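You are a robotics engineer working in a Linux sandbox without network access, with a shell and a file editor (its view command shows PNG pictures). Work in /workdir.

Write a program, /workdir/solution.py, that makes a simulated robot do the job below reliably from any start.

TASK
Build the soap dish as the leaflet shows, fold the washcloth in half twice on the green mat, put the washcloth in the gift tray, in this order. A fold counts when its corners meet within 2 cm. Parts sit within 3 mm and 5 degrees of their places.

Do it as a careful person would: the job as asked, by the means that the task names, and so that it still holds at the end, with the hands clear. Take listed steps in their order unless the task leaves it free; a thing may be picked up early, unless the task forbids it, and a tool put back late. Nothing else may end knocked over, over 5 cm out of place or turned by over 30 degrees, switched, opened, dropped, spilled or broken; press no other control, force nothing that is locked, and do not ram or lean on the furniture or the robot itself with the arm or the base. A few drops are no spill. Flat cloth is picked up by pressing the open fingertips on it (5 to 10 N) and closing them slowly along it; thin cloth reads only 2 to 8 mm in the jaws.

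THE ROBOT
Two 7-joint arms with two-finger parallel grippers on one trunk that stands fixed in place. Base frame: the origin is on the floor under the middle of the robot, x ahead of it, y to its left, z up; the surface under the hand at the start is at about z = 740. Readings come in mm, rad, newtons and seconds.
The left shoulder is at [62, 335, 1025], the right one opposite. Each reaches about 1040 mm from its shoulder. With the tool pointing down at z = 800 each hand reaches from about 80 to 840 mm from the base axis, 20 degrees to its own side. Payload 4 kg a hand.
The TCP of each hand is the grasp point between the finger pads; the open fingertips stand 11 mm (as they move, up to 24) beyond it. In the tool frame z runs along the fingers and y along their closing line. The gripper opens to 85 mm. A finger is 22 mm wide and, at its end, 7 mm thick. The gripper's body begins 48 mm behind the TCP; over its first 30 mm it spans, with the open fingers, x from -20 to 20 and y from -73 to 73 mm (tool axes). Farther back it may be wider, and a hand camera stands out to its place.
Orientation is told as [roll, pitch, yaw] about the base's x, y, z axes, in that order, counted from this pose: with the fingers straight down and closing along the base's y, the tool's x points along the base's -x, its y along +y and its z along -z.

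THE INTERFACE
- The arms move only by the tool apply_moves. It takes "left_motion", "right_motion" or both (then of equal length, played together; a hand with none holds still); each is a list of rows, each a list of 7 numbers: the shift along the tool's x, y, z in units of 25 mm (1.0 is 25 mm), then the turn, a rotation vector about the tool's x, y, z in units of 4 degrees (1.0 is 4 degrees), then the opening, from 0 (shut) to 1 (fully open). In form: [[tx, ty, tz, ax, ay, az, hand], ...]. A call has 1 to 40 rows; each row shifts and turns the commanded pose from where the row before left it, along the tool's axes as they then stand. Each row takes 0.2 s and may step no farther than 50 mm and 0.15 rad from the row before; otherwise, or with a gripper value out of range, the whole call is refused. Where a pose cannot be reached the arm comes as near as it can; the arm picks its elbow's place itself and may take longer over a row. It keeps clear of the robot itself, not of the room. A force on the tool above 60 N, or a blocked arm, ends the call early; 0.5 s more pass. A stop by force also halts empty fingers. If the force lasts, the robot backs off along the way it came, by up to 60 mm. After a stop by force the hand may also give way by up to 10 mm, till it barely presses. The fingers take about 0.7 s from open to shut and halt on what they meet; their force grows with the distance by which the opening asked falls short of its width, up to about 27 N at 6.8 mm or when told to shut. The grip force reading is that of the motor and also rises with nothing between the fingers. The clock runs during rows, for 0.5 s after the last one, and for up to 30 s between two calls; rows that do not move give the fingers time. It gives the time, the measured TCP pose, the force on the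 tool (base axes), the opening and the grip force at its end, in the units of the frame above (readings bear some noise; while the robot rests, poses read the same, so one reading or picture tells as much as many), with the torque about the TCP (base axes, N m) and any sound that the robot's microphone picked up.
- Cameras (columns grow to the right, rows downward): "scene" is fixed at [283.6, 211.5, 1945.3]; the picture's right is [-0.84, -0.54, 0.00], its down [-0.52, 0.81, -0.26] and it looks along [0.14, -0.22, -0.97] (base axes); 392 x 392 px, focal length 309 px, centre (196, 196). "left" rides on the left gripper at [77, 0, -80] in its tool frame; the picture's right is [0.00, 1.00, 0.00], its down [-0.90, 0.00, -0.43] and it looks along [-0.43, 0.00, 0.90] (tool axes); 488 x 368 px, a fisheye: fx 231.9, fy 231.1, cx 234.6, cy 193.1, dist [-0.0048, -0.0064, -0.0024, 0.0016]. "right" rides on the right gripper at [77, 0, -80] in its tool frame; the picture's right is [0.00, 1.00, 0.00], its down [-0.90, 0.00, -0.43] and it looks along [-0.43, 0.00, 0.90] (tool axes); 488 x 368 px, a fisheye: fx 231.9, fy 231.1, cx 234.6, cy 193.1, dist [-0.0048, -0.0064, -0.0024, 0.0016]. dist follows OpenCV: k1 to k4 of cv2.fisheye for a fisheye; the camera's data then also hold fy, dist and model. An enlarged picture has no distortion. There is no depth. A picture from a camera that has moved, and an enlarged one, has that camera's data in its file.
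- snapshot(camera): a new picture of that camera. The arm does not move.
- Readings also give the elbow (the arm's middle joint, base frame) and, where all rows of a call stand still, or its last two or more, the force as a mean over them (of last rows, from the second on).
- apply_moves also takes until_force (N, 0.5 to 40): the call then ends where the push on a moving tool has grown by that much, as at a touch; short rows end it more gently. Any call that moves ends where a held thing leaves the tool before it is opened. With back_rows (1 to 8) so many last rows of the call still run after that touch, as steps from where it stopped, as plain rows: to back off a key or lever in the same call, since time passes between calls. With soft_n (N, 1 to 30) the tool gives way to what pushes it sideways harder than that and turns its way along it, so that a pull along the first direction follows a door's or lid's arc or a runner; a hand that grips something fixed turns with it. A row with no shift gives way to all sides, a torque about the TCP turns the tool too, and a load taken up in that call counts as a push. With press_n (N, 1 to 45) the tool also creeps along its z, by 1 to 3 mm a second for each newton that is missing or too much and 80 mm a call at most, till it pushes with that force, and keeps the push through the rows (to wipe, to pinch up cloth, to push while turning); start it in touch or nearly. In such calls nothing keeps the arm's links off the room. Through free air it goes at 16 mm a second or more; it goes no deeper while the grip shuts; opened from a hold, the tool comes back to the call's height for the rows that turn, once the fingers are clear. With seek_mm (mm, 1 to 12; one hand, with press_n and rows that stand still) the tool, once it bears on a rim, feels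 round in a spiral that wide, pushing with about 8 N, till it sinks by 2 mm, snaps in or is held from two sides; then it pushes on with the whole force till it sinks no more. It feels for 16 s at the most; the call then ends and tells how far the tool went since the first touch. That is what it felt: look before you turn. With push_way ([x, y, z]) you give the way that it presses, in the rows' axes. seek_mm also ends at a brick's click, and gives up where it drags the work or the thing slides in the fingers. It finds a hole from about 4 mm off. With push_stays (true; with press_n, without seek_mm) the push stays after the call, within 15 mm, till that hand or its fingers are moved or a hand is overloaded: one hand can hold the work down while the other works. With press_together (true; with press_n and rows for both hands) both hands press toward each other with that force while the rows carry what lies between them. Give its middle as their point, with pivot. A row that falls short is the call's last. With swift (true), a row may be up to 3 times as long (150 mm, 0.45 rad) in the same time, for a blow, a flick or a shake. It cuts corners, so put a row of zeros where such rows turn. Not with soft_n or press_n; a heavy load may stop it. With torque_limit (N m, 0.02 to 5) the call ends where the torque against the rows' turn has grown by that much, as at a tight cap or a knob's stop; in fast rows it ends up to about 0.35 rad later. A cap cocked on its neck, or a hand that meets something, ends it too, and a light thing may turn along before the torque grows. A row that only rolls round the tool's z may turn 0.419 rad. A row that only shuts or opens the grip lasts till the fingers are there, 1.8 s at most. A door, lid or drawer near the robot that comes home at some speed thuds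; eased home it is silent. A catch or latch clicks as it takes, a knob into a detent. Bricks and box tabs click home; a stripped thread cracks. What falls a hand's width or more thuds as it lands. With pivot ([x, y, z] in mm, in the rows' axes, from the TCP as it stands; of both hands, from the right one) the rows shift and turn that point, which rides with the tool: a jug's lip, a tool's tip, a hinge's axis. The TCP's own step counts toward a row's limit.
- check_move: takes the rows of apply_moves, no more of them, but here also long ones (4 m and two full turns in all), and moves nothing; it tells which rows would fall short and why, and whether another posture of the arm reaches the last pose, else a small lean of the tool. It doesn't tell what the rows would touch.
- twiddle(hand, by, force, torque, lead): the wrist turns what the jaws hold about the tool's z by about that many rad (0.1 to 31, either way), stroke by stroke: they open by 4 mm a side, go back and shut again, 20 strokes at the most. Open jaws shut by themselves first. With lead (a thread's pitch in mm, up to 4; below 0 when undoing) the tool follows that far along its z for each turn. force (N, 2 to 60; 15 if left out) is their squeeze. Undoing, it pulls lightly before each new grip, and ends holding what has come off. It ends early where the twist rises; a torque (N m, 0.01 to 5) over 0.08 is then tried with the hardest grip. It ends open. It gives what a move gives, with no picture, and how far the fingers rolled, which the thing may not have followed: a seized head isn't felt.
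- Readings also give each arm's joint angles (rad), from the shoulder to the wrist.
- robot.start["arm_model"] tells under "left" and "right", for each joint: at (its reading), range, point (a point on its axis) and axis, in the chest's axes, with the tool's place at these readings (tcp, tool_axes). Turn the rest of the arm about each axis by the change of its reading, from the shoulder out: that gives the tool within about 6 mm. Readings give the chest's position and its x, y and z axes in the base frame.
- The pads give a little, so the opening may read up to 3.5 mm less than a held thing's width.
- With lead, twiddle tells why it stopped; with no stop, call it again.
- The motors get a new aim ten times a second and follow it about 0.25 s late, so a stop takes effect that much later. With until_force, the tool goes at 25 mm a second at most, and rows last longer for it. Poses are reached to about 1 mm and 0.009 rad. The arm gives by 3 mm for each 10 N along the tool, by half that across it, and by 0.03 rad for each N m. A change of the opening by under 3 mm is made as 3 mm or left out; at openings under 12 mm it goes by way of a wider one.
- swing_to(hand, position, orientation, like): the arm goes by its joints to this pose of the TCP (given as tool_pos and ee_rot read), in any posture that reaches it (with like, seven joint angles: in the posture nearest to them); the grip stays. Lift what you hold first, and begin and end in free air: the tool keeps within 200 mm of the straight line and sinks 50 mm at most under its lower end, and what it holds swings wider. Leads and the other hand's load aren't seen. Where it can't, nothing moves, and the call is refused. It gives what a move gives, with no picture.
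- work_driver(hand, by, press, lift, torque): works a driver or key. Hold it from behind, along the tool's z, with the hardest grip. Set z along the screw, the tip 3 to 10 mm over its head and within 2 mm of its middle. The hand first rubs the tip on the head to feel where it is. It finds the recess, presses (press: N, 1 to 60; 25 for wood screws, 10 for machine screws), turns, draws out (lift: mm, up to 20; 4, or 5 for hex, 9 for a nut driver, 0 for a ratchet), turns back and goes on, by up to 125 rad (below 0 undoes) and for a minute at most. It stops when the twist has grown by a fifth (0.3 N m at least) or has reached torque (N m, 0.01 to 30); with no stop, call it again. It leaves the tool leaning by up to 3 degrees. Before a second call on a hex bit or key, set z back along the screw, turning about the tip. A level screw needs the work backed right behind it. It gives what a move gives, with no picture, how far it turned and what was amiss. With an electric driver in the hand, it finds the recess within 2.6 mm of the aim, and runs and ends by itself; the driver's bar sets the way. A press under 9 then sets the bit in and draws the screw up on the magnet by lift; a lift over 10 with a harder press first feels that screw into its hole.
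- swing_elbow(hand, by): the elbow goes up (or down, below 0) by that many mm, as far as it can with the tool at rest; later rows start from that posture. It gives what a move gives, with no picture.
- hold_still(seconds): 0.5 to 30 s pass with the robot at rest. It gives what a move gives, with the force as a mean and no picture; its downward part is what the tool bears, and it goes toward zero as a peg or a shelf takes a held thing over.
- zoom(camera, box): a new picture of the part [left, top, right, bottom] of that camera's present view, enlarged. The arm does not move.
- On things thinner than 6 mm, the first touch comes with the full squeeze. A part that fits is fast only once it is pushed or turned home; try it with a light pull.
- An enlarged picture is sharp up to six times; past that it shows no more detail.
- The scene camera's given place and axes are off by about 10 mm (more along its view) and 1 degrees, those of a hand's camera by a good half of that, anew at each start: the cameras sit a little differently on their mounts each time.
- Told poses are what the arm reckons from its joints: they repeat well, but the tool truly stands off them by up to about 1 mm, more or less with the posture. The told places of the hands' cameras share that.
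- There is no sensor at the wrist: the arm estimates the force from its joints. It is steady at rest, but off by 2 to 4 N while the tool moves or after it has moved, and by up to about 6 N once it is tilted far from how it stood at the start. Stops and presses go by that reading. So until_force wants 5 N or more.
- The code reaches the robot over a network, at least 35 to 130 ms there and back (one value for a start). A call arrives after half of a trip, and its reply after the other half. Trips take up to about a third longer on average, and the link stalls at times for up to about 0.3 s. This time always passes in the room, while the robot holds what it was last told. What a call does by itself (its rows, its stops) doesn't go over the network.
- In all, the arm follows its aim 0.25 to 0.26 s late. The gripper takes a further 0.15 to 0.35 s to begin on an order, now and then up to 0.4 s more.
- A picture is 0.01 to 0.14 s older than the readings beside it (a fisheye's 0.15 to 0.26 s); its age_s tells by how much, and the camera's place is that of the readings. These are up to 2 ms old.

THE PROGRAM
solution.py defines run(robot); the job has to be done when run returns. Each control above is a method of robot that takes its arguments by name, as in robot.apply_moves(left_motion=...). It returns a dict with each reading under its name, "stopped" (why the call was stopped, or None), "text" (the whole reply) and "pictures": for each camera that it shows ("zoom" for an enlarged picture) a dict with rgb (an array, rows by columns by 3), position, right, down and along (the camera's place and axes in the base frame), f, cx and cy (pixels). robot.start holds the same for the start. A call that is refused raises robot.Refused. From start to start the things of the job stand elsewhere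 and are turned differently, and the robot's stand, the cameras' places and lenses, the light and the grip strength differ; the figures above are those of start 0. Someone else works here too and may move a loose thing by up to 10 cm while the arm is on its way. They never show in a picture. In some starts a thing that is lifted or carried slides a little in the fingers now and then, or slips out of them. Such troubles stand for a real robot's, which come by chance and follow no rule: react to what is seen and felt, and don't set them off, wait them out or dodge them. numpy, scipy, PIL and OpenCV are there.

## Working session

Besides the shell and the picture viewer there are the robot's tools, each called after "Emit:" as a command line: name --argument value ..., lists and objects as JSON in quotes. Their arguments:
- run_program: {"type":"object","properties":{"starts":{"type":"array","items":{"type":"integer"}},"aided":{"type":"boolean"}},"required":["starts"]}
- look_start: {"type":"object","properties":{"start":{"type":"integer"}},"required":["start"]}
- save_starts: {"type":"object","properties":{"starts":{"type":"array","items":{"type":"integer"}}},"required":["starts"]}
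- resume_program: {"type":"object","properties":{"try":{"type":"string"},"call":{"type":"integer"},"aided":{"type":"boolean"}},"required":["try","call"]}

Start 0 reads:
t: 0.0
left_tool_pos: [373.7, 44.2, 1050.1]
left_ee_rot: [0.0, 0.0, 0.0]
left_contact_force: [0.0, 0.0, 0.0]
left_torque: [0.0, 0.0, 0.0]
left_width: 85.1
left_gripper_force: 0.0
left_joint angles: [0.417, 0.318, -0.442, 1.497, 0.136, 1.356, 2.274]
left_elbow: [180.1, 283.1, 1424.9]
right_tool_pos: [490.9, -374.9, 1039.8]
right_ee_rot: [-0.002, -0.001, 0.002]
right_contact_force: [0.0, 0.0, 0.0]
right_torque: [0.0, 0.0, 0.0]
right_width: 85.1
right_gripper_force: 0.0
right_joint angles: [0.672, 0.494, 1.225, 1.534, -0.466, 1.44, -2.566]
right_elbow: [226.0, -209.9, 1393.0]
chest position: [0.0, -0.0, 1024.9]
chest axes: [[1.0, 0.0004, 0.0], [-0.0004, 1.0, 0.0], [0.0, 0.0, 1.0]]
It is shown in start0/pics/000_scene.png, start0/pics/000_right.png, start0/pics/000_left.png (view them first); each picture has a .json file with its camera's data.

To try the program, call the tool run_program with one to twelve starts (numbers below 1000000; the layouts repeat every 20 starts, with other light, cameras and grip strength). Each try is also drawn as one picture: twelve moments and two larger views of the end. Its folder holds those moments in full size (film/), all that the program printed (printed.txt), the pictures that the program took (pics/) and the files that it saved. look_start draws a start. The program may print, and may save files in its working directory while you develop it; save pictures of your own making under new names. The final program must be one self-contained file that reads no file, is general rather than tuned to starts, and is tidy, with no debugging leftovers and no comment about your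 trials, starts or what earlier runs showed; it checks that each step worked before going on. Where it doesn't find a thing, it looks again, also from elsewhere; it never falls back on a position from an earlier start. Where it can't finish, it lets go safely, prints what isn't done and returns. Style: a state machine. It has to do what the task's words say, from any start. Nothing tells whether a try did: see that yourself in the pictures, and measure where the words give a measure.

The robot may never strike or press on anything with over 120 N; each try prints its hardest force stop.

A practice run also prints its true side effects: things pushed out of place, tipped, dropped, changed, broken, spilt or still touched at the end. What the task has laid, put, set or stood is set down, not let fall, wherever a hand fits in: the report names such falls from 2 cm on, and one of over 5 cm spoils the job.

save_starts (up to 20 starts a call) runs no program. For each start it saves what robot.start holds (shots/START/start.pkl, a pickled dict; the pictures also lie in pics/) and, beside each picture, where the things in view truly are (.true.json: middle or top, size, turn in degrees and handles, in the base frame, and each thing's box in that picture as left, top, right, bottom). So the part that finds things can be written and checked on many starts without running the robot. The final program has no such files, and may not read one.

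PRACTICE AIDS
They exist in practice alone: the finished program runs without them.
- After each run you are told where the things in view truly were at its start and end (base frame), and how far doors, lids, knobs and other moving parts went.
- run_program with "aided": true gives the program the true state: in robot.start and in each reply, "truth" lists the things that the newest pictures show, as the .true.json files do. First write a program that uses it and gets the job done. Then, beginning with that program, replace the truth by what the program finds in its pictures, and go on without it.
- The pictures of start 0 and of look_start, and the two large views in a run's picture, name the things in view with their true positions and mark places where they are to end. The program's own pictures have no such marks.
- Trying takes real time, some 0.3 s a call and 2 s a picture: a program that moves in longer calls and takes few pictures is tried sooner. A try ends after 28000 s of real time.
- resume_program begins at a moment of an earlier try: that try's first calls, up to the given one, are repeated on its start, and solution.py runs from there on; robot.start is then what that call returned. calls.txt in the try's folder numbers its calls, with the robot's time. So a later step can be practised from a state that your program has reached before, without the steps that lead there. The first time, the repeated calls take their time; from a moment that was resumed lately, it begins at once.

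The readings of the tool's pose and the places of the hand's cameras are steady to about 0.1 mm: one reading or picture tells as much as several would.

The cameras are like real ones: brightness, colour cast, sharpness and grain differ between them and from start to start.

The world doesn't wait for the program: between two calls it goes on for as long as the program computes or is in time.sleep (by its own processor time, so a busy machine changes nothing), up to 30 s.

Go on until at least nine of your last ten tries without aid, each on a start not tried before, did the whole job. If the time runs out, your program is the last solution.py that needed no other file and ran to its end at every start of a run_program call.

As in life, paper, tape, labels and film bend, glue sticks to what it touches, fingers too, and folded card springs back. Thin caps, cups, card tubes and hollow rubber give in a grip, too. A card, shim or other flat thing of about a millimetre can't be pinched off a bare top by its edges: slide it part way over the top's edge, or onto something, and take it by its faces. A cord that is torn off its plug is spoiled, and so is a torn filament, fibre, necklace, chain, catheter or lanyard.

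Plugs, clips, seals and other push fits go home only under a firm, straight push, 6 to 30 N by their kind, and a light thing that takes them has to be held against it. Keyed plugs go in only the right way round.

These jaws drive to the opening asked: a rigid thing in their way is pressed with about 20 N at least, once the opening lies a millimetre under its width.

```bash
cd /workdir; ls -laR . | head -60; cat start0/pics/*.json; nproc; free -g; python3 -c "import cv2, numpy, scipy; print(cv2.__version__, numpy.__version__, scipy.__version__)"
```

```text
.:
total 16
drwxr-xr-x  4 agent agent 4096 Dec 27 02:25 .
drwxr-xr-x 22 root  root  4096 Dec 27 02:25 ..
drwxr-xr-x  2 agent agent 4096 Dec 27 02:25 pics
drwxr-xr-x  3 agent agent 4096 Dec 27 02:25 start0

./pics:
total 8
drwxr-xr-x 2 agent agent 4096 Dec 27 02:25 .
drwxr-xr-x 4 agent agent 4096 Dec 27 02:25 ..

./start0:
total 12
drwxr-xr-x 3 agent agent 4096 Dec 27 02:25 .
drwxr-xr-x 4 agent agent 4096 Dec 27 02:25 ..
drwxr-xr-x 2 agent agent 4096 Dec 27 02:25 pics

./start0/pics:
total 788
drwxr-xr-x 2 agent agent   4096 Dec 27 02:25 .
drwxr-xr-x 3 agent agent   4096 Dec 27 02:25 ..
-rw-r--r-- 1 agent agent    272 Jan  1  1970 000_left.json
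-rw-r--r-- 1 agent agent 271996 Jan  1  1970 000_left.png
-rw-r--r-- 1 agent agent    273 Jan  1  1970 000_right.json
-rw-r--r-- 1 agent agent 236086 Jan  1  1970 000_right.png
-rw-r--r-- 1 agent agent    195 Jan  1  1970 000_scene.json
-rw-r--r-- 1 agent agent 272177 Jan  1  1970 000_scene.png
{"position": [296.4, 44.3, 1129.7], "right": [0.0004, 1.0, -0.0005], "down": [0.9021, -0.0001, 0.4315], "along": [0.4315, -0.0005, -0.9021], "f": 231.9, "cx": 234.6, "cy": 193.1, "fy": 231.1, "dist": [-0.0048, -0.0064, -0.0024, 0.0016], "model": "fisheye", "age_s": 0.183}{"position": [413.9, -375.4, 1120.3], "right": [-0.0009, 1.0, -0.0002], "down": [0.9017, 0.0008, 0.4322], "along": [0.4322, 0.0002, -0.9017], "f": 231.9, "cx": 234.6, "cy": 193.1, "fy": 231.1, "dist": [-0.0048, -0.0064, -0.0024, 0.0016], "model": "fisheye", "age_s": 0.239}{"position": [283.6, 211.5, 1945.3], "right": [-0.8414, -0.5403, 0.0], "down": [-0.522, 0.8129, -0.2584], "along": [0.1396, -0.2174, -0.966], "f": 309.1, "cx": 196.0, "cy": 196.0, "age_s": 0.046}2
               total        used        free      shared  buff/cache   available
Mem:               3           0           3           0           0           3
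Swap:              0           0           0
4.12.0 2.3.5 1.16.1
```

View /workdir/start0/pics/000_scene.png

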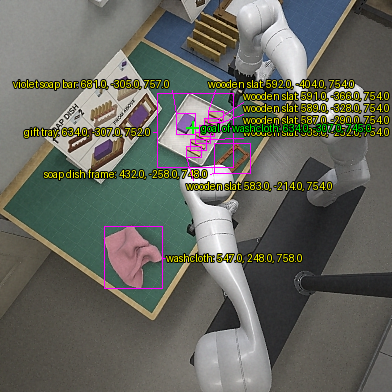

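View /workdir/start0/pics/000_right.png

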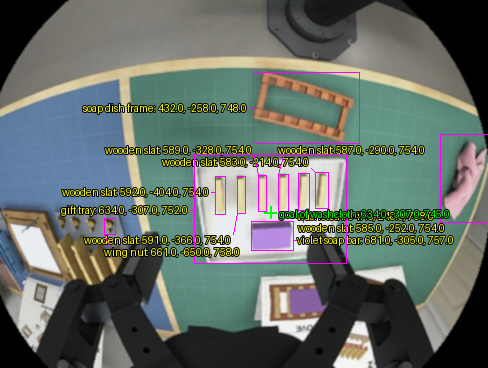

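View /workdir/start0/pics/000_left.png

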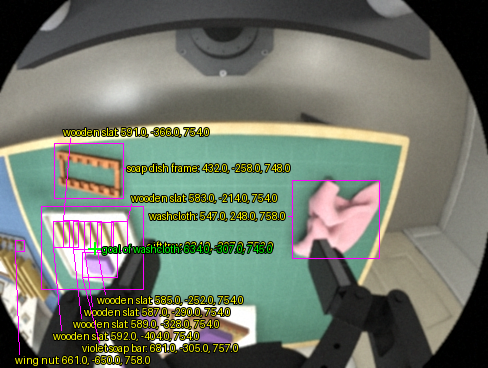

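Emit:
save_starts --starts '[0,1,2,3,4,5,6,7,8,9,10,11,12,13,14,15,16,17,18,19]'

```text
shots/0: start.pkl, pics/000_scene.true.json, pics/000_right.true.json, pics/000_left.true.json
shots/1: start.pkl, pics/000_scene.true.json, pics/000_right.true.json, pics/000_left.true.json
shots/2: start.pkl, pics/000_scene.true.json, pics/000_right.true.json, pics/000_left.true.json
shots/3: start.pkl, pics/000_scene.true.json, pics/000_right.true.json, pics/000_left.true.json
shots/4: start.pkl, pics/000_scene.true.json, pics/000_right.true.json, pics/000_left.true.json
shots/5: start.pkl, pics/000_scene.true.json, pics/000_right.true.json, pics/000_left.true.json
shots/6: start.pkl, pics/000_scene.true.json, pics/000_right.true.json, pics/000_left.true.json
shots/7: start.pkl, pics/000_scene.true.json, pics/000_right.true.json, pics/000_left.true.json
shots/8: start.pkl, pics/000_scene.true.json, pics/000_right.true.json, pics/000_left.true.json
shots/9: start.pkl, pics/000_scene.true.json, pics/000_right.true.json, pics/000_left.true.json
shots/10: start.pkl, pics/000_scene.true.json, pics/000_right.true.json, pics/000_left.true.json
shots/11: start.pkl, pics/000_scene.true.json, pics/000_right.true.json, pics/000_left.true.json
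shots/12: start.pkl, pics/000_scene.true.json, pics/000_right.true.json, pics/000_left.true.json
shots/13: start.pkl, pics/000_scene.true.json, pics/000_right.true.json, pics/000_left.true.json
shots/14: start.pkl, pics/000_scene.true.json, pics/000_right.true.json, pics/000_left.true.json
shots/15: start.pkl, pics/000_scene.true.json, pics/000_right.true.json, pics/000_left.true.json
shots/16: start.pkl, pics/000_scene.true.json, pics/000_right.true.json, pics/000_left.true.json
shots/17: start.pkl, pics/000_scene.true.json, pics/000_right.true.json, pics/000_left.true.json
shots/18: start.pkl, pics/000_scene.true.json, pics/000_right.true.json, pics/000_left.true.json
shots/19: start.pkl, pics/000_scene.true.json, pics/000_right.true.json, pics/000_left.true.json
```

```bash
cd /workdir; ls -R shots/0; cat shots/0/pics/*.true.json; python3 -c "
import pickle
s=pickle.load(open('shots/0/start.pkl','rb'))
for k,v in s.items():
    if k=='pictures':
        for c,p in v.items(): print(c,{a:(b if a!='rgb' else b.shape) for a,b in p.items()})
    else: print(k,':',v)
"
```

```text
shots/0:
pics
start.pkl

shots/0/pics:
000_left.json
000_left.png
000_left.true.json
000_right.json
000_right.png
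000_right.true.json
000_scene.json
000_scene.png
000_scene.true.json
{"time_s": 0.0, "things": [{"name": "soap dish frame", "centre": [432.0, -258.0, 748.0], "size": [162.0, 78.0, 17.0], "yaw": -102.0, "tilt": 0, "foot_top_z": [740.0, 757.0], "box": [54, 143, 123, 198]}, {"name": "wooden slat", "centre": [583.0, -214.0, 754.0], "size": [67.0, 12.0, 18.0], "yaw": -177.0, "tilt": 0, "foot_top_z": [745.0, 763.0], "box": [111, 221, 127, 250]}, {"name": "wooden slat", "centre": [585.0, -252.0, 754.0], "size": [67.0, 12.0, 18.0], "yaw": -177.0, "tilt": 0, "foot_top_z": [745.0, 763.0], "box": [97, 222, 113, 250]}, {"name": "wooden slat", "centre": [587.0, -290.0, 754.0], "size": [67.0, 12.0, 18.0], "yaw": -177.0, "tilt": 0, "foot_top_z": [745.0, 763.0], "box": [84, 221, 101, 249]}, {"name": "wooden slat", "centre": [589.0, -328.0, 754.0], "size": [67.0, 12.0, 18.0], "yaw": -177.0, "tilt": 0, "foot_top_z": [745.0, 763.0], "box": [73, 221, 90, 249]}, {"name": "wooden slat", "centre": [591.0, -366.0, 754.0], "size": [67.0, 12.0, 18.0], "yaw": -177.0, "tilt": 0, "foot_top_z": [745.0, 763.0], "box": [63, 220, 78, 247]}, {"name": "wooden slat", "centre": [592.0, -404.0, 754.0], "size": [67.0, 12.0, 18.0], "yaw": -177.0, "tilt": 0, "foot_top_z": [745.0, 763.0], "box": [53, 221, 69, 247]}, {"name": "violet soap bar", "centre": [681.0, -305.0, 757.0], "size": [78.0, 52.0, 25.0], "yaw": -87.0, "tilt": 0, "foot_top_z": [745.0, 770.0], "box": [82, 252, 117, 277]}, {"name": "washcloth", "centre": [547.0, 248.0, 758.0], "corners": [[446.0, 218.0, 762.0], [621.0, 180.0, 749.0], [683.0, 275.0, 745.0], [451.0, 346.0, 752.0]], "top_z": 797.0, "own_corners": [[599.0, 202.0, 743.0], [500.0, 245.0, 743.0], [451.0, 346.0, 752.0], [683.0, 275.0, 745.0]], "lies_open": 0.44, "box": [292, 180, 379, 258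]}, {"name": "green mat", "top": [734.0, -80.0, 740.0], "size": [960.0, 730.0], "yaw": 90.0}, {"name": "gift tray", "top": [634.0, -307.0, 745.0], "size": [260.0, 210.0], "yaw": -87.0}, {"name": "gift tray", "centre": [634.0, -307.0, 752.0], "size": [270.0, 220.0, 24.0], "yaw": -87.0, "tilt": 0, "foot_top_z": [740.0, 764.0], "box": [41, 206, 143, 289]}, {"name": "wing nut", "centre": [661.0, -650.0, 758.0], "size": [35.0, 17.0, 21.0], "yaw": -180.0, "tilt": 0, "foot_top_z": [748.0, 769.0], "box": [15, 240, 24, 251]}]}{"time_s": 0.0, "things": [{"name": "soap dish frame", "centre": [432.0, -258.0, 748.0], "size": [162.0, 78.0, 17.0], "yaw": -102.0, "tilt": 0, "foot_top_z": [740.0, 757.0], "box": [253, 72, 359, 143]}, {"name": "wooden slat", "centre": [583.0, -214.0, 754.0], "size": [67.0, 12.0, 18.0], "yaw": -177.0, "tilt": 0, "foot_top_z": [745.0, 763.0], "box": [315, 172, 328, 208]}, {"name": "wooden slat", "centre": [585.0, -252.0, 754.0], "size": [67.0, 12.0, 18.0], "yaw": -177.0, "tilt": 0, "foot_top_z": [745.0, 763.0], "box": [298, 173, 309, 210]}, {"name": "wooden slat", "centre": [587.0, -290.0, 754.0], "size": [67.0, 12.0, 18.0], "yaw": -177.0, "tilt": 0, "foot_top_z": [745.0, 763.0], "box": [278, 174, 288, 211]}, {"name": "wooden slat", "centre": [589.0, -328.0, 754.0], "size": [67.0, 12.0, 18.0], "yaw": -177.0, "tilt": 0, "foot_top_z": [745.0, 763.0], "box": [258, 175, 266, 211]}, {"name": "wooden slat", "centre": [591.0, -366.0, 754.0], "size": [67.0, 12.0, 18.0], "yaw": -177.0, "tilt": 0, "foot_top_z": [745.0, 763.0], "box": [237, 176, 245, 213]}, {"name": "wooden slat", "centre": [592.0, -404.0, 754.0], "size": [67.0, 12.0, 18.0], "yaw": -177.0, "tilt": 0, "foot_top_z": [745.0, 763.0], "box": [215, 176, 225, 214]}, {"name": "violet soap bar", "centre": [681.0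, -305.0, 757.0], "size": [78.0, 52.0, 25.0], "yaw": -87.0, "tilt": 0, "foot_top_z": [745.0, 770.0], "box": [251, 221, 293, 250]}, {"name": "washcloth", "centre": [547.0, 248.0, 758.0], "corners": [[446.0, 218.0, 762.0], [621.0, 180.0, 749.0], [683.0, 275.0, 745.0], [451.0, 346.0, 752.0]], "top_z": 797.0, "own_corners": [[599.0, 202.0, 743.0], [500.0, 245.0, 743.0], [451.0, 346.0, 752.0], [683.0, 275.0, 745.0]], "lies_open": 0.44, "box": [440, 134, 489, 222]}, {"name": "green mat", "top": [734.0, -80.0, 740.0], "size": [960.0, 730.0], "yaw": 90.0}, {"name": "gift tray", "top": [634.0, -307.0, 745.0], "size": [260.0, 210.0], "yaw": -87.0}, {"name": "gift tray", "centre": [634.0, -307.0, 752.0], "size": [270.0, 220.0, 24.0], "yaw": -87.0, "tilt": 0, "foot_top_z": [740.0, 764.0], "box": [194, 154, 346, 263]}, {"name": "wing nut", "centre": [661.0, -650.0, 758.0], "size": [35.0, 17.0, 21.0], "yaw": -180.0, "tilt": 0, "foot_top_z": [748.0, 769.0], "box": [104, 218, 115, 234]}]}{"time_s": 0.0, "things": [{"name": "soap dish frame", "centre": [432.0, -258.0, 748.0], "size": [162.0, 78.0, 17.0], "yaw": -102.0, "tilt": 0, "foot_top_z": [740.0, 757.0], "box": [214, 143, 250, 173]}, {"name": "wooden slat", "centre": [583.0, -214.0, 754.0], "size": [67.0, 12.0, 18.0], "yaw": -177.0, "tilt": 0, "foot_top_z": [745.0, 763.0], "box": [186, 146, 201, 157]}, {"name": "wooden slat", "centre": [585.0, -252.0, 754.0], "size": [67.0, 12.0, 18.0], "yaw": -177.0, "tilt": 0, "foot_top_z": [745.0, 763.0], "box": [190, 139, 206, 150]}, {"name": "wooden slat", "centre": [587.0, -290.0, 754.0], "size": [67.0, 12.0, 18.0], "yaw": -177.0, "tilt": 0, "foot_top_z": [745.0, 763.0], "box": [195, 132, 210, 143]}, {"name": "wooden slat", "centre": [589.0, -328.0, 754.0], "size": [67.0, 12.0, 18.0], "yaw": -177.0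, "tilt": 0, "foot_top_z": [745.0, 763.0], "box": [199, 125, 214, 136]}, {"name": "wooden slat", "centre": [591.0, -366.0, 754.0], "size": [67.0, 12.0, 18.0], "yaw": -177.0, "tilt": 0, "foot_top_z": [745.0, 763.0], "box": [204, 118, 219, 128]}, {"name": "wooden slat", "centre": [592.0, -404.0, 754.0], "size": [67.0, 12.0, 18.0], "yaw": -177.0, "tilt": 0, "foot_top_z": [745.0, 763.0], "box": [208, 111, 223, 122]}, {"name": "violet soap bar", "centre": [681.0, -305.0, 757.0], "size": [78.0, 52.0, 25.0], "yaw": -87.0, "tilt": 0, "foot_top_z": [745.0, 770.0], "box": [176, 113, 195, 134]}, {"name": "washcloth", "centre": [547.0, 248.0, 758.0], "corners": [[446.0, 218.0, 762.0], [621.0, 180.0, 749.0], [683.0, 275.0, 745.0], [451.0, 346.0, 752.0]], "top_z": 797.0, "own_corners": [[599.0, 202.0, 743.0], [500.0, 245.0, 743.0], [451.0, 346.0, 752.0], [683.0, 275.0, 745.0]], "lies_open": 0.44, "box": [104, 226, 162, 288]}, {"name": "green mat", "top": [734.0, -80.0, 740.0], "size": [960.0, 730.0], "yaw": 90.0}, {"name": "gift tray", "top": [634.0, -307.0, 745.0], "size": [260.0, 210.0], "yaw": -87.0}, {"name": "gift tray", "centre": [634.0, -307.0, 752.0], "size": [270.0, 220.0, 24.0], "yaw": -87.0, "tilt": 0, "foot_top_z": [740.0, 764.0], "box": [157, 93, 233, 167]}, {"name": "wing nut", "centre": [661.0, -650.0, 758.0], "size": [35.0, 17.0, 21.0], "yaw": -180.0, "tilt": 0, "foot_top_z": [748.0, 769.0]}]}stopped : None
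text : t: 0.0
left_tool_pos: [373.7, 44.2, 1050.1]
left_ee_rot: [0.0, 0.0, 0.0]
left_contact_force: [0.0, 0.0, 0.0]
left_torque: [0.0, 0.0, 0.0]
left_width: 85.1
left_gripper_force: 0.0
left_joint angles: [0.417, 0.318, -0.442, 1.497, 0.136, 1.356, 2.274]
left_elbow: [180.1, 283.1, 1424.9]
right_tool_pos: [490.9, -374.9, 1039.8]
right_ee_rot: [-0.002, -0.001, 0.002]
right_contact_force: [0.0, 0.0, 0.0]
right_torque: [0.0, 0.0, 0.0]
right_width: 85.1
right_gripper_force: 0.0
right_joint angles: [0.672, 0.494, 1.225, 1.534, -0.466, 1.44, -2.566]
right_elbow: [226.0, -209.9, 1393.0]
chest position: [0.0, -0.0, 1024.9]
chest axes: [[1.0, 0.0004, 0.0], [-0.0004, 1.0, 0.0], [0.0, 0.0, 1.0]]
t : 0.0
left_tool_pos : [373.7, 44.2, 1050.1]
left_ee_rot : [0.0, 0.0, 0.0]
left_contact_force : [0.0, 0.0, 0.0]
left_torque : [0.0, 0.0, 0.0]
left_width : 85.1
left_gripper_force : 0.0
left_joint angles : [0.417, 0.318, -0.442, 1.497, 0.136, 1.356, 2.274]
left_elbow : [180.1, 283.1, 1424.9]
right_tool_pos : [490.9, -374.9, 1039.8]
right_ee_rot : [-0.002, -0.001, 0.002]
right_contact_force : [0.0, 0.0, 0.0]
right_torque : [0.0, 0.0, 0.0]
right_width : 85.1
right_gripper_force : 0.0
right_joint angles : [0.672, 0.494, 1.225, 1.534, -0.466, 1.44, -2.566]
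right_elbow : [226.0, -209.9, 1393.0]
chest position : [0.0, -0.0, 1024.9]
chest axes : [[1.0, 0.0004, 0.0], [-0.0004, 1.0, 0.0], [0.0, 0.0, 1.0]]
scene {'position': array([ 283.6,  211.5, 1945.3]), 'right': array([-0.8414, -0.5403,  0.    ]), 'down': array([-0.522 ,  0.8129, -0.2584]), 'along': array([ 0.1396, -0.2174, -0.966 ]), 'f': 309.1, 'cx': 196.0, 'cy': 196.0, 'age_s': 0.046, 'rgb': (392, 392, 3)}
right {'position': array([ 413.9, -375.4, 1120.3]), 'right': array([-9.e-04,  1.e+00, -2.e-04]), 'down': array([9.017e-01, 8.000e-04, 4.322e-01]), 'along': array([ 4.322e-01,  2.000e-04, -9.017e-01]), 'f': 231.9, 'cx': 234.6, 'cy': 193.1, 'fy': 231.1, 'dist': array([-0.0048, -0.0064, -0.0024,  0.0016]), 'model': 'fisheye', 'age_s': 0.239, 'rgb': (368, 488, 3)}
left {'position': array([ 296.4,   44.3, 1129.7]), 'right': array([ 4.e-04,  1.e+00, -5.e-04]), 'down': array([ 9.021e-01, -1.000e-04,  4.315e-01]), 'along': array([ 4.315e-01, -5.000e-04, -9.021e-01]), 'f': 231.9, 'cx': 234.6, 'cy': 193.1, 'fy': 231.1, 'dist': array([-0.0048, -0.0064, -0.0024,  0.0016]), 'model': 'fisheye', 'age_s': 0.183, 'rgb': (368, 488, 3)}
arm_model : {'left': {'at': [0.41731, 0.3173, -0.44139, 1.49802, 0.13666, 1.35595, 2.27329], 'range': [[-3.05433, 3.05433], [-2.19911, 2.19911], [-3.05433, 3.05433], [0.03491, 2.53073], [-3.05433, 3.05433], [-2.04204, 2.04204], [-3.05433, 3.05433]], 'point': [[60.0, 330.0, -128.4], [62.2, 334.9, 0.0], [124.8, 314.1, 199.9], [180.1, 283.3, 400.6], [306.9, 123.6, 357.2], [373.7, 44.5, 334.8], [373.6, 44.2, 167.3]], 'axis': [[0.0, 0.0, -1.0], [0.4053, 0.9142, 0.0], [0.2852, -0.1264, 0.9501], [0.7375, 0.6621, -0.1333], [0.6313, -0.746, -0.2122], [0.7633, 0.646, -0.0002], [0.0005, -0.0009, -1.0]], 'slides': [False, False, False, False, False, False, False], 'tcp':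 [373.7, 44.1, 25.3], 'tool_axes': [[-1.0, 0.0001, -0.0005], [0.0001, 1.0, -0.0009], [0.0005, -0.0009, -1.0]]}, 'right': {'at': [0.67143, 0.49306, 1.2254, 1.53467, -0.46565, 1.44042, -2.56476], 'range': [[-3.05433, 3.05433], [-2.19911, 2.19911], [-3.05433, 3.05433], [0.03491, 2.53073], [-3.05433, 3.05433], [-2.04204, 2.04204], [-3.05433, 3.05433]], 'point': [[60.0, -330.0, -128.4], [63.3, -334.2, 0.0], [145.3, -277.2, 185.3], [226.1, -210.3, 367.8], [402.2, -317.9, 338.2], [490.4, -375.0, 324.6], [490.7, -375.0, 157.1]], 'axis': [[0.0, 0.0, 1.0], [-0.6221, 0.7829, 0.0], [-0.3706, -0.2945, -0.8809], [0.4382, 0.7807, -0.4454], [-0.8317, 0.5401, 0.1284], [0.5446, 0.8387, -0.0001], [-0.0013, 0.0009, 1.0]], 'slides': [False, False, False, False, False, False, False], 'tcp': [490.9, -375.1, 15.1], 'tool_axes': [[-1.0, -0.0009, -0.0013], [-0.0009, 1.0, -0.0009], [0.0013, -0.0009, -1.0]]}}
```

```bash
cd /workdir; mkdir -p v; python3 -c "
import pickle, numpy as np, cv2
ims=[pickle.load(open(f'shots/{i}/start.pkl','rb'))['pictures']['scene']['rgb'] for i in range(20)]
for k in range(2):
    sub=ims[k*10:k*10+10]+[np.zeros_like(ims[0])]*2
    g=np.vstack([np.hstack(sub[r*4:r*4+4]) for r in range(3)])
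    cv2.imwrite(f'v/scenes{k}.png',g[:,:,::-1])
"
```

```text
(no output)
```

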